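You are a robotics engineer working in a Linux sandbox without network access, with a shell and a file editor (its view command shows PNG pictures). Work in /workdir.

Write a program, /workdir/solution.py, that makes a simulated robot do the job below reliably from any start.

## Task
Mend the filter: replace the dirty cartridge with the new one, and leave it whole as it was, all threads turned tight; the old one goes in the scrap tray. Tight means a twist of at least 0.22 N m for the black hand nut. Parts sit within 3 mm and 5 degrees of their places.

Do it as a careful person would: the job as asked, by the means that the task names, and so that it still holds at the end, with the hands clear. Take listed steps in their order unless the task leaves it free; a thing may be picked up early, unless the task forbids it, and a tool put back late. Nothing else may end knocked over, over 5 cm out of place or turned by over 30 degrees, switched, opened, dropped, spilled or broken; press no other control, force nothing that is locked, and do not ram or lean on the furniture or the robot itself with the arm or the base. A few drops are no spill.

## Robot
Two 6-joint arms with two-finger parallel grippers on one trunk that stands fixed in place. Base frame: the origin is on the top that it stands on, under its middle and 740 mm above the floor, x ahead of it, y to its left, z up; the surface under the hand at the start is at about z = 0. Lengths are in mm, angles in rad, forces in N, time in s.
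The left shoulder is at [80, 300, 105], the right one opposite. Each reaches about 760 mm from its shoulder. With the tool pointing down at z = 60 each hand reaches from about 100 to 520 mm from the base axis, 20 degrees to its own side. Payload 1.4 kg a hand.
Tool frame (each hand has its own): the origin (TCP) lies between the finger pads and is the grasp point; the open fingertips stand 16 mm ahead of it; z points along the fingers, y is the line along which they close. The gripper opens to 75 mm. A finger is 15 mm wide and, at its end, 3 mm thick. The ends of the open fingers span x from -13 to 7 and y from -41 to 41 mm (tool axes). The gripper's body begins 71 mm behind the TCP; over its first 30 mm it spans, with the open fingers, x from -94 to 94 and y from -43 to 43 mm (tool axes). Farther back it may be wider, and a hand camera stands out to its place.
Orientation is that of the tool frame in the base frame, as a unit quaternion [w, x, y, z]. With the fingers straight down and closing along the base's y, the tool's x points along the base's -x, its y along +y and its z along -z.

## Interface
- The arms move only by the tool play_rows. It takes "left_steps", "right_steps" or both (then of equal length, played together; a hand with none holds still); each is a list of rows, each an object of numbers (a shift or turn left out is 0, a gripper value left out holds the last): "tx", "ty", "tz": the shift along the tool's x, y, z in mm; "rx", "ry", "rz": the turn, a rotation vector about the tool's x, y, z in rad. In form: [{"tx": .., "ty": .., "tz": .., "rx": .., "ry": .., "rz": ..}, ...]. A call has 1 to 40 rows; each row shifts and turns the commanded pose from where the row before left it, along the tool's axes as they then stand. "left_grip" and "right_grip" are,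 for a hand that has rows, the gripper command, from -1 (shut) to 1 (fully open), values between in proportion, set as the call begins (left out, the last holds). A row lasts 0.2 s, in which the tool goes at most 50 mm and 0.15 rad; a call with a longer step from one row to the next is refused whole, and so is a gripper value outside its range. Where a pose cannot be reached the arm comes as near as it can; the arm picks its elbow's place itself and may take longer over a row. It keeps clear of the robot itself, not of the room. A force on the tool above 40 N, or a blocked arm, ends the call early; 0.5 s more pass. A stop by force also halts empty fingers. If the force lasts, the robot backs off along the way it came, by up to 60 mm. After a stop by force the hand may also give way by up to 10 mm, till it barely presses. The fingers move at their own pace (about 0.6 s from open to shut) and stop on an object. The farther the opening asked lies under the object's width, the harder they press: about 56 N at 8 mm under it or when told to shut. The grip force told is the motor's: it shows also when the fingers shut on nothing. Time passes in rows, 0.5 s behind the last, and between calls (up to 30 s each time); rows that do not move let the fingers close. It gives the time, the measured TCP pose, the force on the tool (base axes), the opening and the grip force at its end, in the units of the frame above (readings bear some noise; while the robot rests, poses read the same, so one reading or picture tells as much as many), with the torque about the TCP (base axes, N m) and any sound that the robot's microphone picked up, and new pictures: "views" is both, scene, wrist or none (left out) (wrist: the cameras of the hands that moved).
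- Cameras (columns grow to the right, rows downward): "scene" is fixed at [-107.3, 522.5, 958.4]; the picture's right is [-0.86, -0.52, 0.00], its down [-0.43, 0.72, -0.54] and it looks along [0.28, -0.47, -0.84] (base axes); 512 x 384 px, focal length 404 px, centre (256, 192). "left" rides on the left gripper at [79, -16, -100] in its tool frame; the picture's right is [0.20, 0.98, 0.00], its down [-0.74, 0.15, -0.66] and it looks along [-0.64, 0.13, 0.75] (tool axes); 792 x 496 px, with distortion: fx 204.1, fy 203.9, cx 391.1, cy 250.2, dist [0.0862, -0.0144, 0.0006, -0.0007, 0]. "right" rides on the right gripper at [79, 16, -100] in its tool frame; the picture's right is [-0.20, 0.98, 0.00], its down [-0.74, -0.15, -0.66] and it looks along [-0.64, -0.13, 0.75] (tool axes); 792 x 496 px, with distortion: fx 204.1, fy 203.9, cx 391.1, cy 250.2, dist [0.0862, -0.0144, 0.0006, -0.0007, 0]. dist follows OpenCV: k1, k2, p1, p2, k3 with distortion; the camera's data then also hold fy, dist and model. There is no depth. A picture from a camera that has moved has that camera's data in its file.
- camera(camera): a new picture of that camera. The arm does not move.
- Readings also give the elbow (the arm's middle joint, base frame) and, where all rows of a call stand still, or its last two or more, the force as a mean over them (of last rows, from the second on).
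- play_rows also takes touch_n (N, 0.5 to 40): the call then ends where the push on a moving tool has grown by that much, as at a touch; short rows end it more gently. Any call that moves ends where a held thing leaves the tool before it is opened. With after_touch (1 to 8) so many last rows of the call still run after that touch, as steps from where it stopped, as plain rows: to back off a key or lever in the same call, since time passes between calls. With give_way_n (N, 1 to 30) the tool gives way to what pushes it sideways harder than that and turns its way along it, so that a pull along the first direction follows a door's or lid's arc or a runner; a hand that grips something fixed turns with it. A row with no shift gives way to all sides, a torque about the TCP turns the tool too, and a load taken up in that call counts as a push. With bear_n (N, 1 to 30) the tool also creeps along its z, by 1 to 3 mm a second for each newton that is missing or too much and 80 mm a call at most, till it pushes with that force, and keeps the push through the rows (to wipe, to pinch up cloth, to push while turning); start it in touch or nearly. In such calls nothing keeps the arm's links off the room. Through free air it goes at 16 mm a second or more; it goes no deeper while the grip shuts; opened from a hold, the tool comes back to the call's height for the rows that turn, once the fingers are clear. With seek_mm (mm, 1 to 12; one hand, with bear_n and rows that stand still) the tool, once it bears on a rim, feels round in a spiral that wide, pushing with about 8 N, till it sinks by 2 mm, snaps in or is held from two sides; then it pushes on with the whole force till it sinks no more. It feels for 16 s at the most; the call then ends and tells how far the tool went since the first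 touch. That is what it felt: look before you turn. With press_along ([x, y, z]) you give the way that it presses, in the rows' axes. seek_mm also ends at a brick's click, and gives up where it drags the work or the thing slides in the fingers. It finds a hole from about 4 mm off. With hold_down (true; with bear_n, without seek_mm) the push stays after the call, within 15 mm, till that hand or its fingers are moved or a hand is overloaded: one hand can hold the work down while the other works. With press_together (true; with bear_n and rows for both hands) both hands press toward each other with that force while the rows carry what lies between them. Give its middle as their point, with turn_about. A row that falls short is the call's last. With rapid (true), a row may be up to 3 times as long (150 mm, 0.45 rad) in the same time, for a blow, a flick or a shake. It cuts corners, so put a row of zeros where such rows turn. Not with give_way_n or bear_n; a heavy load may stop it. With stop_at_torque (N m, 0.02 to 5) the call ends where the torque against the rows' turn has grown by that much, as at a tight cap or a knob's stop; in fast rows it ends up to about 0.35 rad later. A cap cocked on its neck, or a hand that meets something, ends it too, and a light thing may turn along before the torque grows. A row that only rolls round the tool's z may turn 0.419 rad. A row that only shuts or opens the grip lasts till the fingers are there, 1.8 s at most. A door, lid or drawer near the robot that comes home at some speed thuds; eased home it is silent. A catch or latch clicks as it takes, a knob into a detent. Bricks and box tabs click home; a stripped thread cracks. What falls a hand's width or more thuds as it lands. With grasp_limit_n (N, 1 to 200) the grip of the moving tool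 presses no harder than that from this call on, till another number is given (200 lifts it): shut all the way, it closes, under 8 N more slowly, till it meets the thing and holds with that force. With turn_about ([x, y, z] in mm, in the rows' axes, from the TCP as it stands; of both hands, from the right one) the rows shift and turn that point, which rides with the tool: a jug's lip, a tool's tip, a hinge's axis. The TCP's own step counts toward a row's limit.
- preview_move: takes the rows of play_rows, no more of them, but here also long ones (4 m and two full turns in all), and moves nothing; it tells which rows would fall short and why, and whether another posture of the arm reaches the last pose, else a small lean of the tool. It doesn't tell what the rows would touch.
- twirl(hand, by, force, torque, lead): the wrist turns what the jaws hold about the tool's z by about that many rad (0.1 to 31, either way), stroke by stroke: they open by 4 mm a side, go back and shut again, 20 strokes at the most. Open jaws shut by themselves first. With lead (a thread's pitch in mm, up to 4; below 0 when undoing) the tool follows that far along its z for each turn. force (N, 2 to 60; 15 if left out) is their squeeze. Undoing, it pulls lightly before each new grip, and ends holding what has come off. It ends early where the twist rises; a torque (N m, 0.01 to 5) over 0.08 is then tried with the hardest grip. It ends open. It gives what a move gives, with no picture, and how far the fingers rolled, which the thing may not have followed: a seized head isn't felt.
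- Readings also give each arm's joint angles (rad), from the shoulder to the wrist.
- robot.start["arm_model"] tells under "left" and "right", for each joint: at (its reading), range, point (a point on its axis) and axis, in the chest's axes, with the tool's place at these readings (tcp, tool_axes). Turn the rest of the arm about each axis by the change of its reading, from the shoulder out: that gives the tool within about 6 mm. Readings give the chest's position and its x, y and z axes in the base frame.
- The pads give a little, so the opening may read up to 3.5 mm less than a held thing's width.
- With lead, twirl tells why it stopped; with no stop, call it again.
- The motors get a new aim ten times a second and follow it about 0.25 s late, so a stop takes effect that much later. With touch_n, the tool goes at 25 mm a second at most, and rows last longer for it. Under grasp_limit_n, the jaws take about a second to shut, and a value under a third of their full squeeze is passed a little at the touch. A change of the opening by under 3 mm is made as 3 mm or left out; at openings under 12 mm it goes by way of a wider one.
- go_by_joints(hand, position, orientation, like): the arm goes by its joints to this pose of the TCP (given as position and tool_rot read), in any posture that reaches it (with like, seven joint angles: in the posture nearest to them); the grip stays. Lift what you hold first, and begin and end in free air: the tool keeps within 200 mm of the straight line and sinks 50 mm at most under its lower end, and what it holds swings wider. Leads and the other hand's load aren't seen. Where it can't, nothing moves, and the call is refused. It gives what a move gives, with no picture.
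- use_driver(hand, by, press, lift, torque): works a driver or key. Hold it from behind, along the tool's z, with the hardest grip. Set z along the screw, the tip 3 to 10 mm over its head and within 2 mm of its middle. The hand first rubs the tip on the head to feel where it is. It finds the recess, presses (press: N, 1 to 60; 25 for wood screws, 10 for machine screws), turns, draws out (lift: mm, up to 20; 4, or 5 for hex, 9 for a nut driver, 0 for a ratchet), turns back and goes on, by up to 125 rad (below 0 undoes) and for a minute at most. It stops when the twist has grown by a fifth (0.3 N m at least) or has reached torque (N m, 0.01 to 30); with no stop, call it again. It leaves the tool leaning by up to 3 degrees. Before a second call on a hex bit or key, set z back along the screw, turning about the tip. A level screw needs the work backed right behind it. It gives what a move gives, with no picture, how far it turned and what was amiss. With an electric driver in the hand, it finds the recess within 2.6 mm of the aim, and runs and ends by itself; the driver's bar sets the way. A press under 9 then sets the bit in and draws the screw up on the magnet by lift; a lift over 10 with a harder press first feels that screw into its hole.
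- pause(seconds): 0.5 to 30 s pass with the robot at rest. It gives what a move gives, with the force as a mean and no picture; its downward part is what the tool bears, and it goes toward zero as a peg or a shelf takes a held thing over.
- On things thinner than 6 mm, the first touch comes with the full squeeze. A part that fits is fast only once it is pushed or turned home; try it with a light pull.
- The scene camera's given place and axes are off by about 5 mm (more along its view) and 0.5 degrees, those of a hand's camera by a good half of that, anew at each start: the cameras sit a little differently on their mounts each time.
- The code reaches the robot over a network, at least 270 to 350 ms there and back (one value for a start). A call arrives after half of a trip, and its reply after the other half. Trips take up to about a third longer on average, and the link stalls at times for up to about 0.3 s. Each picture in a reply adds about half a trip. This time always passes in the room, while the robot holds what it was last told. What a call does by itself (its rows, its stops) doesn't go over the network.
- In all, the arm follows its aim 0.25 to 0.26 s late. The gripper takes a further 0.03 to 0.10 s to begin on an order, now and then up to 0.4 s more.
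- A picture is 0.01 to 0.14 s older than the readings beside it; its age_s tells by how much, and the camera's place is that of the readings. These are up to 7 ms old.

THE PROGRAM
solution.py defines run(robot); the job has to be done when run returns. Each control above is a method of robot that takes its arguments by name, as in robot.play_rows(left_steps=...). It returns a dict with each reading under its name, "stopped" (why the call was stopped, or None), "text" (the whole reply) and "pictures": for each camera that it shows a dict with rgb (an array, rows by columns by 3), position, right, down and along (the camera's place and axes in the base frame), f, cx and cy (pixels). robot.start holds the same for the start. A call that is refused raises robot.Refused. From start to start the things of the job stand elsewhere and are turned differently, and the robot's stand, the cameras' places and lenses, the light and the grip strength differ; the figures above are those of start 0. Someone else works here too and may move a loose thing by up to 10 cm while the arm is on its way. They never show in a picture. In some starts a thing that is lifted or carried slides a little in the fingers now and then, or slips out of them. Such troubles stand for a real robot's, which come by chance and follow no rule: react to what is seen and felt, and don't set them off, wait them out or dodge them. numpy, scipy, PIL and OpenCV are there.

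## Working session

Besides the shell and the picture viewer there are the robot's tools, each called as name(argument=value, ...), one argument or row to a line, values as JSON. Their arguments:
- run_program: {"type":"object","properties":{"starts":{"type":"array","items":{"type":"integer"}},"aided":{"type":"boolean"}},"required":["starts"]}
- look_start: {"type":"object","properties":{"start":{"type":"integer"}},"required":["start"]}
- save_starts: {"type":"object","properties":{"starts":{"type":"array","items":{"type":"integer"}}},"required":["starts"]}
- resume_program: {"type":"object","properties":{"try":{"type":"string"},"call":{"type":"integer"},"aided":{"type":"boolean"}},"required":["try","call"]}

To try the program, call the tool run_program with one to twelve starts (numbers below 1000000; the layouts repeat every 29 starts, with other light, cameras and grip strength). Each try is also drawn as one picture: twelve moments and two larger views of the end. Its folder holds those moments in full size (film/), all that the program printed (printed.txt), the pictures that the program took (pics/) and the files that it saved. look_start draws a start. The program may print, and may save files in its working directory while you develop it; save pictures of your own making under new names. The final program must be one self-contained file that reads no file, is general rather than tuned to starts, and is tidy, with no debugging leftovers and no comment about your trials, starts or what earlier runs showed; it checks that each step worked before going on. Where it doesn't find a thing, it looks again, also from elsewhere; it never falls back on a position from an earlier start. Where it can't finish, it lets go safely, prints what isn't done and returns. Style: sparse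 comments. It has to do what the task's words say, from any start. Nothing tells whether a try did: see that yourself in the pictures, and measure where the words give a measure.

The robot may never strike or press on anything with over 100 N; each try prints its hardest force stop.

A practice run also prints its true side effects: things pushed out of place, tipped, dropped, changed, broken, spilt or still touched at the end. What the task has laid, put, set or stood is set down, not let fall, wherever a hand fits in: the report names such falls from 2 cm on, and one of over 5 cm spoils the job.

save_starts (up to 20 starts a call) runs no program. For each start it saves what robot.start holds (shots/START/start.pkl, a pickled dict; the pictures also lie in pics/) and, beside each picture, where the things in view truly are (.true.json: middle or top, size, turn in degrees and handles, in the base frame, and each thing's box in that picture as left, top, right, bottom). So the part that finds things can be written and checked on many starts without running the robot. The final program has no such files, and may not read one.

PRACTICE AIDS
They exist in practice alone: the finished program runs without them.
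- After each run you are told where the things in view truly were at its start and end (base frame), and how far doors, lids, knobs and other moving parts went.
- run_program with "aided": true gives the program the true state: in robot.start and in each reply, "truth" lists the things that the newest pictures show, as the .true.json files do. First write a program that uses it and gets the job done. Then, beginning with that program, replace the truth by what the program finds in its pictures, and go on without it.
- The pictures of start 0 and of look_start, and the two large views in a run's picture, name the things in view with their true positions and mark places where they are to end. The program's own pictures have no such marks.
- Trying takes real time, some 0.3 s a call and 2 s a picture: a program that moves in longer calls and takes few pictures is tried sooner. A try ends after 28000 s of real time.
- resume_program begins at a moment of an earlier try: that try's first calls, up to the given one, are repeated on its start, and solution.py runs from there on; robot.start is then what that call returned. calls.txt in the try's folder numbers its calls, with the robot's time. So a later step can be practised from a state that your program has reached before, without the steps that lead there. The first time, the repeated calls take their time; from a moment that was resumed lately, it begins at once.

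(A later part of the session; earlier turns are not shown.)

```bash
cd /workdir; sed -n 1,460p dev/sol.py
```

```text
"""Mend the water filter: nut and housing off, dirty cartridge to the tray, new one on, housing and nut back."""
from collections import namedtuple

import cv2
import numpy as np
from scipy.linalg import block_diag
from scipy.ndimage import gaussian_filter1d, map_coordinates
from scipy.spatial.transform import Rotation

UP = np.array([0.0, 0.0, 1.0])
FLAT = np.array([1.0, 1.0, 0.0])
inv = np.linalg.inv
norm = np.linalg.norm
rad = np.radians


class Trouble(Exception):
    """A step did not work."""


# ---------------------------------------------------------------- geometry

def frame(shift=(0, 0, 0), turn=(0, 0, 0)):
    pose = np.eye(4)
    pose[:3, :3] = cv2.Rodrigues(np.array(turn, float))[0]
    pose[:3, 3] = shift
    return pose


def turn_of(pose):
    return Rotation.from_matrix(pose[:3, :3]).as_rotvec()


def step(start, goal):
    """Shift and turn from start to goal, in the axes of start."""
    between = inv(start) @ goal
    return np.r_[between[:3, 3], turn_of(between)]


def gap(one, other):
    """How far two poses are apart, a degree counting as 3.5 mm."""
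    return norm(step(one, other) * (1, 1, 1, 200, 200, 200))


def apply(pose, points):
    return np.asarray(points, float) @ pose[:3, :3].T + pose[:3, 3]


def spin(point, angle):
    """A turn about the vertical through point."""
    return frame(point, UP * angle) @ frame(-np.asarray(point, float))


def raised(pose, height):
    return frame(UP * height) @ pose


def aim(point, heading, tilt):
    """Tool pose with the fingers down, leaning toward heading."""
    return frame(point, UP * heading) @ frame(turn=(0, np.pi - tilt, 0))


def heading_of(pose):
    return np.arctan2(-pose[0, 1], pose[1, 1])


def tilt_of(pose):
    return np.arctan2(-pose[2, 0], -pose[2, 2])


def is_plain(tilt):
    """Whether the arm can go high and far with the tool at this lean."""
    return 0 < tilt < 0.75


def polar(radius, angle, height=0):
    return np.stack(np.broadcast_arrays(radius * np.cos(angle), radius * np.sin(angle), height), -1)


def lattice(x, y, z, spacing):
    """Points at even spacing within so far of the origin along each axis."""
    axes = [spacing * np.arange(-(n // spacing), n // spacing + 1) for n in (x, y, z)]
    return np.stack(np.meshgrid(*axes), -1).reshape(-1, 3).astype(float)


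def wrap(angle, period=2 * np.pi):
    return (angle + period / 2) % period - period / 2


def outline(profile, eye, spacing):
    """Points, outward normals and tangents on the silhouette of a convex turned solid."""
    corners = np.array([(0, profile[0][1]), *profile, (0, profile[-1][1])], float)
    sides = np.diff(corners, axis=0)
    lengths = norm(sides, axis=1)
    sides /= lengths[:, None]
    faces = np.c_[sides[:, 1], -sides[:, 0]]
    away, toward = max(np.hypot(*eye[:2]), 1e-6), np.arctan2(eye[1], eye[0])
    rows = []
    for j in range(1, len(corners) - 1):
        r, z = corners[j]
        a = np.linspace(0, 2 * np.pi, max(16, int(2 * np.pi * r / spacing)), endpoint=False)
        seen = [f[0] * (away * np.cos(a - toward) - r) + f[1] * (eye[2] - z) > 0 for f in faces[j - 1:j + 1]]
        rows += [(b, r, z, *(faces[j - 1] + faces[j]), 0, 0, 1) for b in a[seen[0] != seen[1]]]
        if j < len(corners) - 2:
            k = (r - faces[j, 1] * (eye[2] - z) / faces[j, 0]) / away
            if abs(k) < 1:
                rows += [(toward + s * np.arccos(k), *(corners[j] + sides[j] * t), *faces[j], *sides[j], 0)
                         for s in (-1, 1) for t in np.arange(spacing / 2, lengths[j] - 1, spacing)]
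    a, r, z, nr, nz, tr, tz, ta = np.array(rows).reshape(-1, 8).T
    return polar(r, a, z), polar(nr, a, nz), polar(tr, a, tz) + polar(ta, a + np.pi / 2)


def crosses(points, ways, profile, margin):
    """Which of the rays from points along ways pass through a turned solid."""
    r, z = np.array(profile, float).T
    ways = ways / norm(ways, axis=1)[:, None]
    path = points[:, None] + ways[:, None] * np.r_[1:30:1.5, 30:260:4][:, None]
    radius = np.interp(path[..., 2], np.r_[z[0] - margin, z, z[-1] + margin], np.r_[r[0], r, r[-1]] + margin, -1, -1)
    return (np.hypot(path[..., 0], path[..., 1]) < radius).any(1)


def clearance(pose, posts):
    """The least gap between the hand at pose and upright cylinders (x, y, radius, top)."""
    balls = apply(pose, HAND[:, :3])[:, None]
    aside = norm(balls[..., :2] - posts[:, :2], axis=-1) - posts[:, 2]
    over = balls[..., 2] - posts[:, 3]
    apart = np.where((aside > 0) & (over > 0), np.hypot(aside, over), np.maximum(aside, over))
    return (apart - HAND[:, 3:]).min()


# ---------------------------------------------------------------- the hand and the parts

OPEN = 75.0
# the rim of an open finger in the tool frame, and balls (x, y, z, radius) that enclose the hand
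FINGER = np.array([(-40, 37.5, -34), (-6.3, 37.2, 13.1), (6, 37.3, 14), (7.5, 39.4, 12.8), (8.2, 43.7, -14.8), (8.6, 54, -40)])
FINGER_ROOT = np.array([(-55, 37.5, -72), (-55, 66, -72), (10, 66, -72), (10, 37.5, -72)])
HAND = np.array([(x, s * y, z, r) for s in (-1, 1)
                 for x, y, z, r in ((79, 16, -105, 24), (-43, 20, -95, 45), (-18, 45, -50, 25), (-2, 38, 2, 11),
                                    (-43, 0, -160, 45), (-43, 0, -225, 45))])
TRUNK = np.array([(-10, 0, 50, 130), (-60, 0, 40, 1000)])
# the top of the spout's pipe as (radius, degrees before its mouth, height)
SPOUT = np.array([(72, 13.5, 20), (80, 10.5, 20), (88, 8, 20), (96, 6, 20), (104, 4, 21),
                  (119, 2.5, 117), (127, 2, 124), (137, 1, 127), (147, 0.5, 126), (156, 0, 121)])
TRAY = np.array([85, 70])
ROD_TOP = 152.0
CARRY = 168.0
PITCH = 1.25
TWIST = 0.34
# how far a fit may shift (mm) and lean (rad) a thing
FIXED = (0.5, 0.5, 0.5, 0.003, 0.003)
LOOSE = (15, 15, 1.5, 0.004, 0.004)
ON_ROD = (1.5, 1.5, 4, 0.02, 0.02)
HELD = (3, 3, 3, 0.06, 0.06)

# a convex piece of a part as a (radius, height) profile; shade is the colour cue that marks its outline
Solid = namedtuple("Solid", "profile shade", defaults=[None])
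# height of the tool over a part's foot, how far it can slide down, its width there, the squeeze,
# and the tool's leans (degrees, best first) for taking it when it stands and when it has fallen
Grip = namedtuple("Grip", "level slack width force standing fallen")


def finger(points, sign, opening):
    return (points - (0, (OPEN - opening) / 2, 0)) * (1, sign, 1)


def hole(radius, height):
    return Solid([(radius, height - 0.01), (radius, height + 0.01)], "hole")


class Thing:
    """A turned part that stands, is held, or rides on the filter's base.

    Its pose is an upright frame under its middle, also when it has fallen over by pitch quarter turns.
    """

    def __init__(self, name, home, grip, *solids, pitches=(0, 1), period=2 * np.pi):
        self.name, self.home, self.seat, self.grip, self.own = name, home, home, grip, solids
        self.pitches, self.period = pitches, period
        self.height = max(s.profile[-1][1] for s in solids)
        self.radius = max(r for s in solids for r, _ in s.profile)
        self.pose = self.arm = self.taken = self.in_hand = None
        self.well_held = self.tumbled = False
        self.floor = self.pitch = 0
        self.riders = []

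    @property
    def solids(self):
        housed = max(self.riders, key=lambda rider: rider.radius, default=None)
        return [*self.own] + [Solid([(r, z + rider.seat) for r, z in s.profile],
                                    s.shade if rider is housed or rider.seat > housed.seat else None)
                              for rider in self.riders for s in rider.own]

    @property
    def body(self):
        """The frame of its solids within its pose."""
        middle = self.radius if self.pitch == 1 else self.height / 2
        return frame(UP * middle, (0, self.pitch * np.pi / 2, 0)) @ frame(-UP * self.height / 2)

    @property
    def place(self):
        return self.pose[:3, 3]

    @property
    def slide(self):
        """How far it has slid down in the fingers."""
        return max(0, inv(self.in_hand)[2, 3] - inv(self.taken)[2, 3])

    @property
    def lean(self):
        return tilt_of(inv(self.in_hand))

    def stand(self, place, yaw=0):
        self.pose, self.floor, self.arm = frame(place, UP * yaw), place[2], None

    def facing(self, heading, tilt):
        """The heading nearest to the given one from which the hand can take it."""
        if self.pitch != 1 or self.arm:
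            return heading
        return heading + wrap(heading_of(self.pose) + np.pi * (tilt > 0) - heading, self.period)

    def grasp(self, place, heading, tilt):
        """The tool's pose for taking the thing where it stands or lies."""
        within = frame(place)
        if self.pitch == 1:
            back = np.pi * (tilt > 0)
            within = frame(place, UP * (self.facing(heading, tilt) - back)) @ self.body
            heading, tilt = back, tilt - np.copysign(np.pi / 2, tilt)
        level = self.grip.level + 15 * (np.cos(abs(tilt) - 0.47) - 1)
        return within @ aim(polar(-np.clip(8 * np.tan(tilt), -5, 5), heading, level), heading, tilt)

    def carried(self, place, heading):
        """The tool's pose that holds the thing upright at place, as it now lies in the fingers."""
        pose = frame(place) @ inv(self.in_hand)
        return spin(place, heading - heading_of(pose)) @ pose


def cartridge(name, shade, fallen, *holes):
    return Thing(name, 30, Grip(72, 35, 55, 25, (15, 20, 25, 30, 35, 40), fallen), Solid([(28.5, 0), (28.5, 5)], shade),
                 Solid([(27.6, 5), (27.6, 85)], shade), Solid([(28.5, 85), (28.5, 90)], shade), *holes, period=np.pi)


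# ---------------------------------------------------------------- pictures

class View:
    def __init__(self, picture):
        self.picture = picture  # dbg
        axes = np.array([picture[k] for k in ("right", "down", "along")]).T
        self.pose = frame(picture["position"], turn_of(axes))
        self.focal = np.array([picture["f"], picture.get("fy", picture["f"])])
        self.centre = np.array([picture["cx"], picture["cy"]]) - 0.5
        self.lens = picture.get("dist", np.zeros(5))
        rgb = picture["rgb"].astype(np.float32)
        self.blocked = np.zeros(rgb.shape[:2], np.uint8)
        r, g, b = rgb.transpose(2, 0, 1)
        warm = (r + g) / 2
        self.wood = (b < 0.75 * warm) & (b > 0.25 * warm) & (g > 0.72 * r) & (g < 1.1 * r) & (warm > 45)
        self.red = (r > 1.45 * g) & (r > 1.25 * b) & (b > 0.7 * g) & (r > 40)
        table = np.median(rgb[self.wood], axis=0) if self.wood.sum() > 500 else np.array([175.0, 155.0, 85.0])
        light = table[:2].mean()
        self.shades = {"pale": (b - warm * table[2] / light) / light * 2,
                       "blue": (b - r) / light,
                       "dark": -rgb.max(2) / light,
                       "hole": -rgb.max(2) / light,
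                       "finger": -warm / light}

    def project(self, points, pose=None):
        local = apply(inv(self.pose if pose is None else pose), points)
        depth = np.maximum(local[..., 2], 0.35 * norm(local, axis=-1))
        x, y = local[..., 0] / depth, local[..., 1] / depth
        k1, k2, p1, p2 = self.lens[:4]
        rr = np.minimum(x * x + y * y, 4.5)
        gain = 1 + k1 * rr + k2 * rr * rr
        pixels = np.stack([x * gain + 2 * p1 * x * y + p2 * (rr + 2 * x * x),
                           y * gain + p1 * (rr + 2 * y * y) + 2 * p2 * x * y], -1) * self.focal + self.centre
        return np.where((depth > local[..., 2])[..., None], -99.0, pixels)

    def sample(self, image, pixels, order=1):
        return map_coordinates(image, [pixels[..., 1], pixels[..., 0]], order=order, mode="nearest")

    def block(self, points, pose=None):
        """Leave out of account what the hull of these points covers."""
        hull = cv2.convexHull(self.project(points, pose).round().astype(np.int32))
        cv2.fillConvexPoly(self.blocked, hull, 1)
        cv2.polylines(self.blocked, [hull], True, 1, 6)

    def shows(self, pixels):
        inside = ((pixels > 3) & (pixels < np.array(self.blocked.shape[::-1]) - 4)).all(-1)
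        return inside & (self.sample(self.blocked, pixels, 0) == 0)

    def plan(self, mask, height=0):
        """A mask of the picture laid flat on the table's grid."""
        pixels = self.project(GRID + UP * height)
        return self.sample(mask, pixels, 0) & self.shows(pixels) & (norm(GRID - self.pose[:3, 3], axis=-1) < 750)

    def across(self, points, outward, along, pose=None):
        """Pixels of outline points and the unit directions out of the outline."""
        pixels = self.project(points, pose)
        run, out = (self.project(points + 0.1 * d, pose) - pixels for d in (along, outward))
        normal = run[:, ::-1] * (1, -1) / (norm(run, axis=1)[:, None] + 1e-12)
        return pixels, normal * np.sign((normal * out).sum(1))[:, None]

    def edges(self, shade, pixels, normal, reach):
        """The strongest fall of a colour cue near each pixel, and whether there is one."""
        steps = np.arange(-reach - 1.5, reach + 1.6, 0.5)
        line = pixels[:, None] + normal[:, None] * steps[:, None]
        aside = (normal[:, ::-1] * (1, -1))[:, None]
        values = sum(self.sample(self.shades[shade], line + k * aside) for k in (-1, 0, 1)) / 3
        fall, steps = values[:, :-4] - values[:, 4:], steps[2:-2]
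        best = np.clip((fall * np.exp(-0.5 * (steps / reach) ** 2)).argmax(1), 1, len(steps) - 2)
        rows = np.arange(len(pixels))
        for _ in range(2):
            best = np.clip(best + np.argmax([fall[rows, best + k] for k in (-1, 0, 1)], 0) - 1, 1, len(steps) - 2)
        before, peak, after = (fall[rows, best + k] for k in (-1, 0, 1))
        shift = steps[best] + 0.25 * (before - after) / np.minimum(before - 2 * peak + after, -1e-9)
        found = (peak > 0.05) & (peak >= before) & (peak >= after)
        return pixels + normal * np.where(found, shift, 0)[:, None], found

    def spout_votes(self, base):
        """For each degree round the filter, how much the picture shows a gleaming pipe there."""
        angles = rad(np.arange(360)[:, None] + SPOUT[:, 1])
        lines = [self.project(base + polar(SPOUT[:, 0], angles + side / SPOUT[:, 0], SPOUT[:, 2])) for side in (-11, 0, 11)]
        one, middle, other = (self.sample(self.shades["pale"], line) for line in lines)
        seen = np.all([self.shows(line) for line in lines], 0)
        return (np.clip(middle - np.maximum(one, other) - 0.1, 0, 0.5) * seen).sum(1)


CELL = 5
GRID = np.stack(np.meshgrid(np.arange(-100, 600, CELL), np.arange(-750, 750, CELL), 0.0, indexing="ij"), -1)[:, :, 0]


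# ---------------------------------------------------------------- arms

class Arm:
    JOINTS = [0, 1, 3, 4, 5, 6]

    def __init__(self, start, side):
        model = start["arm_model"][side]
        chest = frame(start["chest position"], turn_of(np.array(start["chest axes"]).T))
        self.side = side
        self.zero, self.limits = np.array(model["at"])[self.JOINTS], np.array(model["range"])[self.JOINTS]
        self.points = apply(chest, np.array(model["point"])[self.JOINTS])
        self.axes = np.array(model["axis"])[self.JOINTS] @ chest[:3, :3].T
        self.axes /= norm(self.axes, axis=1)[:, None]
        self.tool = chest @ frame(model["tcp"], turn_of(np.array(model["tool_axes"]).T))
        self.foot = self.points[0] * FLAT
        self.outward = np.sign(self.foot[1])
        self.read(start)
        self.anchor()
        self.held = None
        self.mount = inv(self.reading) @ View(start["pictures"][side]).pose
        # six joint offsets, the shift and turn of the camera on its mount, and a shift of the whole arm
        self.errors = np.zeros(15)
        spread = np.diag(np.r_[rad([0.6, 0.6, 0.6, 4.5, 3.0, 3.0]), [2.7] * 3, rad([0.25] * 3), [3.0] * 3])
        spread[12:, :6] = -self.slopes(self.chain(self.joints))[:3] @ spread[:6, :6]
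        self.doubt = spread @ spread.T

    def read(self, reply):
        def get(name):
            return np.array(reply[f"{self.side}_{name}"], float)
        self.reading = frame(get("position"), Rotation.from_quat(np.roll(get("tool_rot"), -1)).as_rotvec())
        self.joints = get("joint angles")[self.JOINTS]
        self.force, self.moment = get("contact_force"), get("moment")
        self.opening = float(get("gripper_width"))

    def anchor(self):
        """Rows are relative, so count the next ones from where the free hand has come to rest."""
        self.ordered = self.reading

    def chain(self, joints):
        links = [np.eye(4)]
        for point, axis, angle in zip(self.points, self.axes, joints - self.zero):
            links.append(links[-1] @ frame(point, axis * angle) @ frame(-point))
        return links

    def forward(self, joints):
        return self.chain(joints)[-1] @ self.tool

    def slopes(self, links):
        axes = np.array([link[:3, :3] @ axis for link, axis in zip(links, self.axes)])
        levers = (links[-1] @ self.tool)[:3, 3] - [apply(link, point) for link, point in zip(links, self.points)]
        return np.vstack([np.cross(axes, levers).T, 200 * axes.T])

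    def solve(self, pose, joints=None):
        """Motor angles that truly bring the tool to pose, and their least room to a limit."""
        if joints is None:
            joints = np.array([self.axes[0, 2] * self.bearing(pose[:3, 3]), 0.1, 1.7, 1.1, np.pi / 2, 0])
        for _ in range(30):
            links = self.chain(joints + self.errors[:6])
            tool = frame(self.errors[12:]) @ links[-1] @ self.tool
            miss = np.r_[pose[:3, 3] - tool[:3, 3], 200 * turn_of(pose[:3, :3] @ tool[:3, :3].T)]
            if np.abs(miss).max() < 0.01:
                return joints, np.minimum(joints - self.limits[:, 0], self.limits[:, 1] - joints).min()
            slope = self.slopes(links)
            change = np.linalg.solve(slope.T @ slope + 10 * np.eye(6), slope.T @ miss)
            joints = joints + change * min(1, 0.4 / np.abs(change).max())
        return joints, -1.0

    def room(self, *poses):
        """The least room at these poses: to a joint's limit in rad, or between the hand and the robot in dm."""
        rooms = []
        for pose in poses:
            joints, room = self.solve(pose)
            links = self.chain(joints)
            shoulder, elbow = (apply(links[k], self.points[k]) for k in (1, 2))
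            bones = np.r_[np.linspace(self.foot, shoulder, 6), np.linspace(shoulder, elbow, 16)]
            hand = apply(links[-1] @ self.tool, [(79, -16 * self.outward, -105), (-18, 45, -50), (-18, -45, -50)])
            rooms += [room, clearance(pose, TRUNK) / 100, *(norm(hand[:, None] - bones, axis=-1).min(1) - (67, 78, 78)) / 100]
        return min(rooms)

    def correct(self, pose, errors=None):
        """Where the tool truly is when the motors put it at pose, in the present posture."""
        errors = self.errors if errors is None else errors
        return frame(errors[12:]) @ self.forward(self.joints + errors[:6]) @ inv(self.forward(self.joints)) @ pose

    @property
    def pose(self):
        return self.correct(self.reading)

    @property
    def goal(self):
        return self.correct(self.ordered)

    def lens_pose(self, errors):
        return frame(errors[6:9]) @ self.mount @ frame(turn=errors[9:12])

    def bearing(self, point):
        return np.arctan2(point[1] - self.foot[1], point[0] - self.foot[0])

    def distance(self, point):
        return np.hypot(point[0] - self.foot[0], point[1] - self.foot[1])

    def post(self, radius, bearing, height, tilt):
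        return aim(self.foot + polar(radius, bearing, height), bearing, tilt)

    def midway(self, pose, height):
        """The same bearing and lean as pose, at a reach where the arm gets high."""
        bearing = self.bearing(pose[:3, 3])
        point = self.foot + polar(np.clip(self.distance(pose[:3, 3]), 210, 290), bearing, height)
        return spin(point, bearing - heading_of(pose)) @ frame(point - pose[:3, 3]) @ pose

    def within_reach(self, pose, fallback):
        """Pose, or the first on the way from it to fallback that the arm can take."""
        for share in np.linspace(0, 1, 11):
            tried = pose @ frame(*np.split(step(pose, fallback) * share, 2))
            if self.room(tried) > 0.03:
                break
        return tried


class Mover:
    """Moves the arms by true poses."""

    def __init__(self, robot):
        self.robot = robot
        self.arms = [Arm(robot.start, side) for side in ("left", "right")]

    def play(self, arm, poses, **options):
        """Take the tool through poses, one row each. Returns whether it was stopped."""
        joints, orders = arm.joints, []
        for pose in poses:
```

```bash
cd /workdir; sed -n 460,900p dev/sol.py
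```

```text
        for pose in poses:
            joints, room = arm.solve(pose, joints)
            if room < -0.04:
                raise Trouble(f"the {arm.side} arm cannot reach {pose[:3, 3].round()}")
            orders.append(arm.forward(joints))
        return self.order(arm, orders, **options)

    def order(self, arm, orders, grip=None, **options):
        if grip is not None:
            options[arm.side + "_grip"] = float(np.clip(2 * grip / OPEN - 1, -1, 1))
        way, stopped = [arm.ordered], False
        for goal in orders:
            shift, turn = np.split(step(way[-1], goal), 2)
            count = 1 + int(max(norm(shift) / 48, norm(turn) / 0.145))
            way += [way[-1] @ frame(shift * k / count, turn * k / count) for k in range(1, count + 1)]
        for first in range(0, len(way) - 1, 40):
            part = way[first:first + 41]
            rows = [dict(zip(("tx", "ty", "tz", "rx", "ry", "rz"), map(float, step(a, b)))) for a, b in zip(part, part[1:])]
            reply = self.call(arm, rows, **options)
            stopped = bool(reply["stopped"]) or "out of reach" in reply["text"]
            arm.ordered = part[-1]
            if stopped:
                self.call(arm, [{}] * 2)
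                arm.anchor()
                break
        if arm.held and arm.opening < arm.held.grip.width - 8:
            thing, arm.held = arm.held, None
            thing.arm = None
            raise Trouble(f"the {thing.name} left the fingers")
        return stopped

    def call(self, arm, rows, **options):
        try:
            reply = self.robot.play_rows(**{arm.side + "_steps": rows}, **options)
        except self.robot.Refused as refusal:
            raise Trouble(f"a move was refused: {refusal}")
        for each in self.arms:
            each.read(reply)
            if each.held:
                each.held.pose = each.pose @ each.held.in_hand
        return reply

    def path(self, arm, start, goal, pace):
        """Eased steps from start to goal, swinging round the arm's foot."""
        swing = wrap(arm.bearing(goal[:3, 3]) - arm.bearing(start[:3, 3]))
        near = spin(arm.foot, -swing) @ goal
        shift, turn = near[:3, 3] - start[:3, 3], turn_of(inv(start) @ near)
        length = np.hypot(norm(shift), swing * max(arm.distance(p[:3, 3]) for p in (start, goal)))
        count = int(np.ceil(max(length / pace, (norm(turn) + abs(swing)) / min(0.09, pace / 200), 1e-3)))
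        even = np.arange(1, count + 1) / count
        shares = even - 0.45 * np.sin(2 * np.pi * even) / (2 * np.pi)
        poses = [spin(arm.foot, swing * t) @ frame(shift * t) @ start @ frame(turn=turn * t) for t in shares]
        if norm(turn) > 0.3 and min(arm.solve(pose)[1] for pose in poses) < -0.03:
            # the shortest turn leaves the wrist's range, so turn the way that the joints do
            first, last = (arm.solve(pose)[0] + arm.errors[:6] for pose in (start, goal))
            for pose, t in zip(poses[:-1], shares):
                pose[:3, :3] = arm.forward(first + t * (last - first))[:3, :3]
        return poses

    def move(self, arm, *goals, pace=25, **options):
        poses = [pose for a, b in zip((arm.goal, *goals), goals) for pose in self.path(arm, a, b, pace)]
        if self.play(arm, poses, **options):
            raise Trouble(f"the {arm.side} arm met something")
        arm.anchor()

    def feel(self, arm, goal, force=7, pace=5):
        """Go toward goal till something is truly in the way. Returns how far short of goal that is."""
        short = np.inf
        for _ in range(5):
            if not self.play(arm, self.path(arm, arm.goal, goal, pace), touch_n=force):
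                arm.anchor()
                return 0
            before, short = short, norm(step(arm.pose, goal)[:3])
            if short > before - 1.5:
                break
        return short

    def settle(self, arm, goal, within=1.0, lean=0.5, tries=3):
        """Nudge the tool past its joints' friction and sag till it rests at goal."""
        arm.anchor()
        if gap(arm.pose, goal) > 5:
            self.move(arm, goal, pace=8)
        for _ in range(tries):
            miss = step(arm.pose, goal)
            if norm(miss[:3]) < within and norm(miss[3:]) < rad(lean):
                break
            self.order(arm, [arm.ordered @ frame(*np.split(np.clip(0.8 * miss, -5, 5), 2))] * 2)
            arm.anchor()

    def grip(self, arm, opening, **options):
        self.order(arm, [arm.ordered] * 2, opening, **options)

    def cruising(self, arm):
        """The tool's height at which it, and what it holds, passes over everything."""
        return CARRY + arm.pose[2, 3] - arm.held.place[2] if arm.held else 200

    def aloft(self, arm, pose):
        return arm.within_reach(raised(pose, max(0, self.cruising(arm) - pose[2, 3])), pose)

    def travel(self, arm, goal, **options):
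        def plain(pose):
            if arm.held or is_plain(tilt_of(pose)):
                return pose
            return arm.post(np.clip(arm.distance(pose[:3, 3]), 200, 400), arm.bearing(pose[:3, 3]), 200, rad(30))

        way = [self.aloft(arm, arm.goal), self.aloft(arm, goal)]
        if norm(step(*way)[:3]) > 110:
            ends = [plain(pose) for pose in way]
            way[1:1] = [ends[0], *(arm.midway(pose, self.cruising(arm)) for pose in ends), ends[1]]
        self.move(arm, *way, goal, pace=18 if arm.held else 28, **options)


# ---------------------------------------------------------------- sight

class Watcher(Mover):
    """Keeps track of the things; every look also refines how far the arm's readings are off."""

    def __init__(self, robot):
        super().__init__(robot)
        self.base = Thing("filter", 0, None, Solid([(62, 0), (64.8, 5), (64.8, 20.9), (61.2, 29.1)], "pale"),
                          Solid([(48, 29.1), (47.5, 38.5)]), Solid([(4, 38.5), (4, ROD_TOP)]))
        self.housing = Thing("housing", 30, Grip(119, 12, 40.6, 45, (30, 35, 40), (-45, 45, -35, 35, -25, -10)),
                             Solid([(41.5, 0), (41.5, 92.4)]), Solid([(42, 92.5), (42, 95.4), (38.2, 99.6)], "blue"),
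                             Solid([(20.3, 99.6), (20.3, 114)], "blue"), hole(4.6, 114))
        self.nut = Thing("nut", 144, Grip(20, 12, 34.5, 30, (18, 22, 26), (-45, 45)), Solid([(10, 0), (10, 5.1)], "dark"),
                         Solid([(17.75, 5.1), (17.75, 16.9)], "dark"), hole(3.9, 0), hole(3.9, 16.9), pitches=(0, 1, 2))
        self.new = cartridge("new cartridge", "pale", (-45, 45, -35, 35, -25), hole(13, 0), hole(13, 90))
        self.old = cartridge("dirty cartridge", "dark", (20, 30, 40))
        self.base.riders = [self.old, self.housing, self.nut]
        self.things = [self.base, self.housing, self.nut, self.new, self.old]
        # both arms' errors and the place of the filter, with their covariance
        self.state = np.zeros(32)
        self.doubt = block_diag(*(arm.doubt for arm in self.arms), np.eye(2))
        self.spout = np.zeros(360)
        self.bare = np.zeros(GRID.shape[:2], bool)
        self.tray = None

    def picture(self, arm):
        view = View(self.call(arm, [{}], views="wrist")["pictures"][arm.side])
        view.hand = view.pose @ inv(arm.mount)
        lens = arm.lens_pose(arm.errors)
        for sign in (-1, 1):
            view.block(finger(np.r_[FINGER, FINGER_ROOT], sign, arm.opening), lens)
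        view.blocked[332:, 197:588] = 1
        view.pose = arm.correct(view.hand) @ lens
        return view

    def contours(self, view, thing, pose, spacing=3.0, camera=None):
        """(shade, points, outward, along) for each stretch of a thing's outline that should show."""
        camera = view.pose if camera is None else camera
        body, solids, found = thing.body, thing.solids, []
        pose = pose @ body
        eye = apply(inv(pose), camera[:3, 3])
        spacing *= max(0.5, norm(eye - UP * thing.height / 2) / view.focal[0])
        others = [(inv(other.pose @ other.body) @ pose, s, 1.5) for other in self.things
                  if other is not thing and other.pose is not None for s in other.solids]
        for solid in solids:
            if not solid.shade:
                continue
            points, outward, along = outline(solid.profile, eye, spacing)
            keep = view.shows(view.project(apply(pose, points), camera))
            for link, rival, margin in [(np.eye(4), s, 0) for s in solids if s is not solid] + others:
                if keep.any() and rival.shade != "hole":
                    there = apply(link, points[keep])
                    ways = apply(link, eye) - there
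                    lost = crosses(there, ways, rival.profile, margin)
                    if rival.shade == solid.shade:
                        lost |= crosses(there, -ways, rival.profile, margin)
                    keep[keep] = ~lost
            if keep.any():
                found.append((solid.shade, apply(body, points[keep]), *(d[keep] @ body[:3, :3].T for d in (outward, along))))
        return found

    def finger_contours(self, arm):
        along = np.diff(FINGER, axis=0)
        steps = [(j, t) for j, n in enumerate((14, 4, 2, 8, 10)) for t in (np.arange(n) + 0.5) / n]
        points = np.array([FINGER[j] + along[j] * t for j, t in steps])
        outward = np.array([((0, -1, 0), (0, -1, 1), (0, 0, 1), (0, 1, 0.2), (0, 1, 0.2))[j] for j, _ in steps])
        along = np.array([along[j] / norm(along[j]) for j, _ in steps])
        return [("finger", finger(points, s, arm.opening) - (0, arm.outward / 2, 0), outward * (1, s, 1), along * (1, s, 1))
                for s in (-1, 1)]

    def search(self, view, thing, poses, shifts, posts=np.zeros((0, 4))):
        """Which of the poses, moved by one of the shifts, fits the thing's outline to the picture best: (score, pose)."""
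        blurred = {shade: cv2.GaussianBlur(image, (0, 0), 1.2) for shade, image in view.shades.items()}
        best = (0.0, np.eye(4))
        for pose in poses:
            votes = []
            free = (norm((pose[:3, 3] + shifts)[:, None, :2] - posts[:, :2], axis=-1) > posts[:, 2] + thing.radius - 15).all(1)
            for shade, points, outward, along in self.contours(view, thing, pose, 5 if view.focal[0] < 300 else 2.5):
                normal = view.across(points, outward, along, inv(pose) @ view.pose)[1]
                pixels = view.project(apply(pose, points) + shifts[:, None])
                fall = view.sample(blurred[shade], pixels - 2 * normal) - view.sample(blurred[shade], pixels + 2 * normal)
                votes.append(np.tanh(fall / 0.2) * view.shows(pixels))
            if votes:
                scores = free * np.hstack(votes).sum(1) / (sum(v.shape[1] for v in votes) + 8)
                best = max(best, (scores.max(), frame(shifts[scores.argmax()]) @ pose), key=lambda b: b[0])
        return best

    def scan(self, view, thing, centre, radius):
        """Search within radius of centre for a thing at its present pitch: (score, pose)."""
        tiles = lattice(radius + 18, radius + 18, 0, 36)
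        tiles = centre + tiles[norm(tiles, axis=1) <= radius + 18]
        yaws = nudges = [0]
        if thing.pitch == 1:
            pixels = view.project(tiles[:, None] + lattice(24, 24, 0, 6) + UP * thing.radius)
            tiles = tiles[(view.shows(pixels) & ~view.sample(view.wood, pixels, 0)).sum(1) > 2]
            yaws, nudges = np.arange(0, thing.period, rad(15)), rad(np.arange(-12, 13, 2))
        posts = TRUNK if thing is self.base else self.posts([thing])
        poses = [frame(tile, UP * yaw) for tile in tiles for yaw in yaws]
        rough = self.search(view, thing, poses, lattice(18, 18, 0, 3), posts)[1]
        return self.search(view, thing, [rough @ frame(turn=UP * nudge) for nudge in nudges], lattice(8, 8, 0, 1), posts)

    def adjust(self, arm, view, thing, spread, reaches=(8, 5, 2.5), blob=None):
        """Fit a thing's outline (or the fingers') in a hand's picture. Returns whether it matched."""
        own = np.arange(15) + 15 * self.arms.index(arm)
        prior = np.r_[self.state, np.zeros(6)]
        weight = inv(block_diag(self.doubt, np.diag(np.square([*spread, 0.1 if thing and thing.pitch == 1 else 1e-3]))))

        def poses(x):
            hand, change = arm.correct(view.hand, x[own]), frame(x[32:35], x[35:])
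            if thing is None:
                pose = hand
            elif thing.arm:
                pivot = frame(apply(thing.body, UP * min(thing.grip.level - 8, thing.height - 5)))
                pose = hand @ thing.in_hand @ pivot @ change @ inv(pivot)
            else:
                place = x[30:32] if thing is self.base else thing.place[:2]
                pose = frame((*place, thing.floor), UP * heading_of(thing.pose)) @ change
            return hand @ arm.lens_pose(x[own]), pose, hand

        def misses(x):
            camera, pose, _ = poses(x)
            return ((view.project(points, inv(pose) @ camera) - targets) * normals).sum(1)

        x = prior.copy()
        for reach in reaches:
            camera, pose, _ = poses(x)
            parts = []
            for shade, *contour in self.contours(view, thing, pose, camera=camera) if thing else self.finger_contours(arm):
                pixels, normal = view.across(*contour, inv(pose) @ camera)
                if reach:
                    pixels, found = view.edges(shade, pixels, normal, reach)
                else:
                    pixels, found = blob[(normal @ blob.T).argmax(1)], np.full(len(pixels), shade == "blue")
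                parts.append((contour[0][found], pixels[found], normal[found], found))
            if sum(len(part[0]) for part in parts) < 15:
                self.debug(view, thing, np.zeros((1, 2)), np.zeros(1), 0, 0, pose)  # dbg
                return False
            points, targets, normals, found = (np.concatenate(column) for column in zip(*parts))
            noise = max(0.3, (reach or 8) / 8) * np.sqrt(max(1, len(points) / 20))
            for _ in range(4):
                miss, slope = misses(x), np.zeros((len(points), 38))
                for k in np.r_[own, 30:38]:
                    slope[:, k] = (misses(x + 1e-4 * np.eye(38)[k]) - miss) / 1e-4
                trust = 1 / (1 + (miss / max(0.5, (reach or 8) / 4, np.median(np.abs(miss)))) ** 2) / noise ** 2
                certainty = weight + slope.T @ (slope * trust[:, None])
                x = x - np.linalg.solve(certainty, weight @ (x - prior) + slope.T @ (trust * miss))
        self.debug(view, thing, targets, misses(x), (np.abs(misses(x)) < 0.9).sum() / len(found), (x - prior) @ weight @ (x - prior), poses(x)[1])  # dbg
        if (np.abs(misses(x)) < 0.9).sum() < 0.55 * len(found) or (x - prior) @ weight @ (x - prior) > 60:
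            return False
        view.pose, pose, hand = poses(x)
        self.state, self.doubt = x[:32], inv(certainty)[:32, :32]
        arm.errors = self.state[own]
        if thing:
            thing.pose = pose
            if thing.arm:
                thing.in_hand = inv(hand) @ pose
        return True

    def suppose(self, thing, pose):
        thing.stand(pose[:3, 3], heading_of(pose))
        if thing is self.base:
            self.state[30:] = pose[:2, 3]
            self.doubt = block_diag(self.doubt[:30, :30], 12 ** 2 * np.eye(2))
            self.spout *= 0.1

    def lock_on(self, arm, view):
        """First sight of the filter, when the arm may still be centimetres off: start from its blue cap."""
        count, labels, stats, middles = cv2.connectedComponentsWithStats((view.shades["blue"] > 0.22).astype(np.uint8))
        offs = norm(middles - view.project(self.base.place + UP * 125), axis=1)
        for k in sorted((k for k in range(1, count) if stats[k, 4] > 400 and offs[k] < 160), key=lambda k: offs[k]):
            blob = cv2.convexHull(np.argwhere(labels == k)[:, ::-1].astype(np.float32))[:, 0]
            if self.adjust(arm, view, self.base, FIXED, (0, 0, 0, 5, 14, 9, 5, 2.5, 2.5), blob):
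                return True
        return False

    def pick_out(self, arm, view, thing, centre, radius):
        """Search a picture for a thing within radius of centre; one that has tumbled may lie in any way."""
        before = thing.pose, thing.floor, thing.pitch, self.state.copy(), self.doubt
        finds = []
        for thing.pitch in thing.pitches if thing.tumbled else [thing.pitch]:
            finds.append((*self.scan(view, thing, centre, radius), thing.pitch))
        print("search", thing.name, [(round(float(a), 2), p[:2, 3].round().tolist(), round(np.degrees(heading_of(p))), k) for a, p, k in finds])  # dbg
        score, pose, thing.pitch = max(finds, key=lambda find: find[0])
        if score > 0.45:
            self.suppose(thing, pose)
            if self.adjust(arm, view, thing, FIXED if thing is self.base else LOOSE):
                return True
        thing.pose, thing.floor, thing.pitch, self.state, self.doubt = before
        return False

    def sight(self, arm, thing, view=None):
        """Look at a thing on the table, and follow it if it has been moved."""
        view = view or self.picture(arm)
        spread = FIXED if thing is self.base else LOOSE
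        seen = not thing.tumbled and any(self.adjust(arm, view, thing, spread, r) for r in ((8, 5, 2.5), (16, 10, 5, 2.5)))
        seen = seen or self.pick_out(arm, view, thing, thing.place * FLAT + UP * thing.floor, 130)
        if seen and thing is self.base:
            self.spout += view.spout_votes(thing.place)
        return seen

    def check_hold(self, arm, view=None):
        """See how the held thing now lies in the fingers. If it can't be made out, reckon with the worst."""
        view = view or self.picture(arm)
        thing, hand = arm.held, arm.correct(view.hand)
        poses = [hand @ frame(turn=(0, swing, 0)) @ thing.taken @ frame(-UP * drop)
                 for swing in rad(np.arange(-24, 25, 4)) for drop in range(0, thing.grip.slack, 8)]
        stays = self.search(view, thing, [hand @ thing.in_hand], lattice(1, 1, 1, 1))[0]
        score, pose = self.search(view, thing, poses, lattice(8, 0, 4, 2) @ hand[:3, :3].T)
        print("hold", round(stays, 2), round(score, 2), step(hand @ thing.in_hand, pose).round(2))  # dbg
        guesses = [thing.in_hand, inv(hand) @ pose]
        for thing.in_hand in guesses[::-1] if score > max(stays + 0.1, 0.6) else guesses:
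            if self.adjust(arm, view, thing, HELD, (6, 4, 2.5)):
                return True
        thing.in_hand = thing.taken @ frame(-UP * thing.grip.slack)
        thing.pose = hand @ thing.in_hand
        return False

    def level_on_rod(self, arm, thing, guess):
        """The height of the foot of a part on the filter's rod, or None if it isn't seen there."""
        riders, pose, view = self.base.riders, thing.pose, self.picture(arm)
        self.base.riders = [rider for rider in riders if rider is not thing]
        thing.stand(self.base.place * FLAT + UP * guess)
        self.sight(arm, self.base, view)
        thing.stand(self.base.place * FLAT + UP * guess)
        level = thing.place[2] - self.base.place[2] if self.adjust(arm, view, thing, ON_ROD) else None
        self.base.riders, thing.pose = riders, pose
        return level

    def see_tray(self, view):
        """Match the tray's shape to the red in a picture, which may show only a part of it."""
        if self.old.arm:
            rims = polar(self.old.radius, rad(np.arange(0, 360, 20))[:, None], (0, self.old.height))
            view.block(apply(self.old.pose @ self.old.body, rims.reshape(-1, 3)))
        red = view.plan(view.red, 27).astype(np.float32)
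        votes = 2 * red - view.plan(np.ones_like(view.red), 27)
        cells = np.stack(np.mgrid[-30:31, -30:31, :1], -1)[:, :, 0] * CELL
        best = (0, None)
        for yaw in rad(np.arange(0, 180, 6)):
            beyond = (np.abs(apply(frame(turn=-UP * yaw), cells))[..., :2] - TRAY).max(-1)
            inside, around = (beyond < 0).astype(np.float32), ((beyond > 15) & (beyond < 35)).astype(np.float32)
            scores = (cv2.filter2D(votes, -1, inside) - cv2.filter2D(red, -1, around)) / inside.sum()
            middle = GRID[np.unravel_index(scores.argmax(), scores.shape)]
            best = max(best, (scores.max(), frame(middle + UP * 4, UP * yaw)), key=lambda b: b[0])
        print("tray", round(float(best[0]), 2), best[1] is not None and (best[1][:2, 3].round(), round(np.degrees(heading_of(best[1])))))  # dbg
        if best[0] > 0.3:
            self.tray = best[1]
        return best[0] > 0.3

    def posts(self, apart=()):
        """What stands in a hand's way, as (x, y, radius, top)."""
        posts = [*TRUNK] + [(*arm.foot[:2], 45, 10) for arm in self.arms]
        for thing in self.things:
            if thing not in apart and thing.pose is not None and not thing.arm:
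                posts += [(*thing.place[:2], max(r for r, _ in s.profile), thing.floor + s.profile[-1][1]) for s in thing.solids]
        votes = gaussian_filter1d(self.spout, 2, mode="wrap")
        for angle in rad(np.flatnonzero(votes >= 0.75 * votes.max())):
            posts += [(*(self.base.place + polar(radius, angle))[:2], 14, 130) for radius in (112, 137, 160)]
        bare = cv2.morphologyEx(self.bare.astype(np.uint8), cv2.MORPH_OPEN, np.ones((7, 7)))
        if self.tray is not None:
            rim = [(*TRAY * way / np.abs(way).max(), 0) for way in polar(1, rad(np.arange(0, 360, 15)))[:, :2]]
            posts += [(x, y, 8, 30) for x, y, _ in apply(self.tray, rim)]
            bare |= (np.abs(apply(inv(self.tray), GRID)[..., :2]) < TRAY + 20).all(-1)
        # whatever covers much of the table farther off, such as the leaflet, is taken to rise steeply from its edge
        covered = (cv2.morphologyEx(bare, cv2.MORPH_CLOSE, np.ones((21, 21))) == 0) & (GRID[..., 0] > 330)
        cells = np.dstack([GRID[..., :2], np.full(bare.shape, 16), 30 + 2 * CELL * covered.cumsum(0)])
        return np.r_[posts, cells[::5, ::5][covered[::5, ::5]]]


# ---------------------------------------------------------------- the job

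class Job(Watcher):
    def __init__(self, robot):
        super().__init__(robot)
        self.busy = None
        self.steps = [(self.nut, self.put_aside, "take off the nut"),
                      (self.housing, self.put_aside, "take off the housing"),
                      (self.old, self.put_in_tray, "put the dirty cartridge in the tray"),
                      (self.new, self.put_on_base, "fit the new cartridge"),
                      (self.housing, self.put_on_base, "put the housing back"),
                      (self.nut, self.screw_on, "tighten the nut")]

    def mend(self):
        self.survey()
        while self.steps:
            self.mark()  # dbg
            self.transfer(*self.steps[0][:2])
            del self.steps[0]

    def transfer(self, thing, put):
        """Take a thing and put it. After a setback, or with a grip that doesn't suit, set it aside and begin anew."""
        for attempt in range(16):
            try:
                if not thing.arm:
                    self.take(thing, put)
                way = put if thing.well_held else self.put_aside
                way(thing.arm, thing)
                if way == put and not (thing.pitch and thing is not self.old):
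                    return
            except Trouble as trouble:
                print(f"Setback with the {thing.name}: {trouble}")
                self.recover(thing)
                if attempt > 1 and put == self.put_in_tray and self.in_tray(thing):
                    return
        raise Trouble(f"there were too many setbacks with the {thing.name}")

    def recover(self, thing):
        arm = self.busy
        thing.well_held = False
        if not arm.held:
            self.grip(arm, OPEN)
        self.move(arm, self.aloft(arm, arm.goal), pace=8)
        if thing.arm or thing in self.base.riders:
            return
        if thing.pose is not None and self.near_rod(thing, thing.place):
            thing.pitch = 0
            level = self.level_on_rod(arm, thing, ROD_TOP if thing is self.nut else thing.home + 2)
            if level is not None:
                return self.mount(thing, level)
        thing.tumbled = True
        self.find(thing)

    def in_tray(self, thing):
        return self.tray is not None and not thing.arm and (np.abs(apply(inv(self.tray), thing.place)[:2]) < TRAY - 20).all()

    def near_rod(self, thing, place):
        return norm((place - self.base.place)[:2]) < thing.radius + 20

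    def mount(self, thing, level):
        if thing.arm:
```

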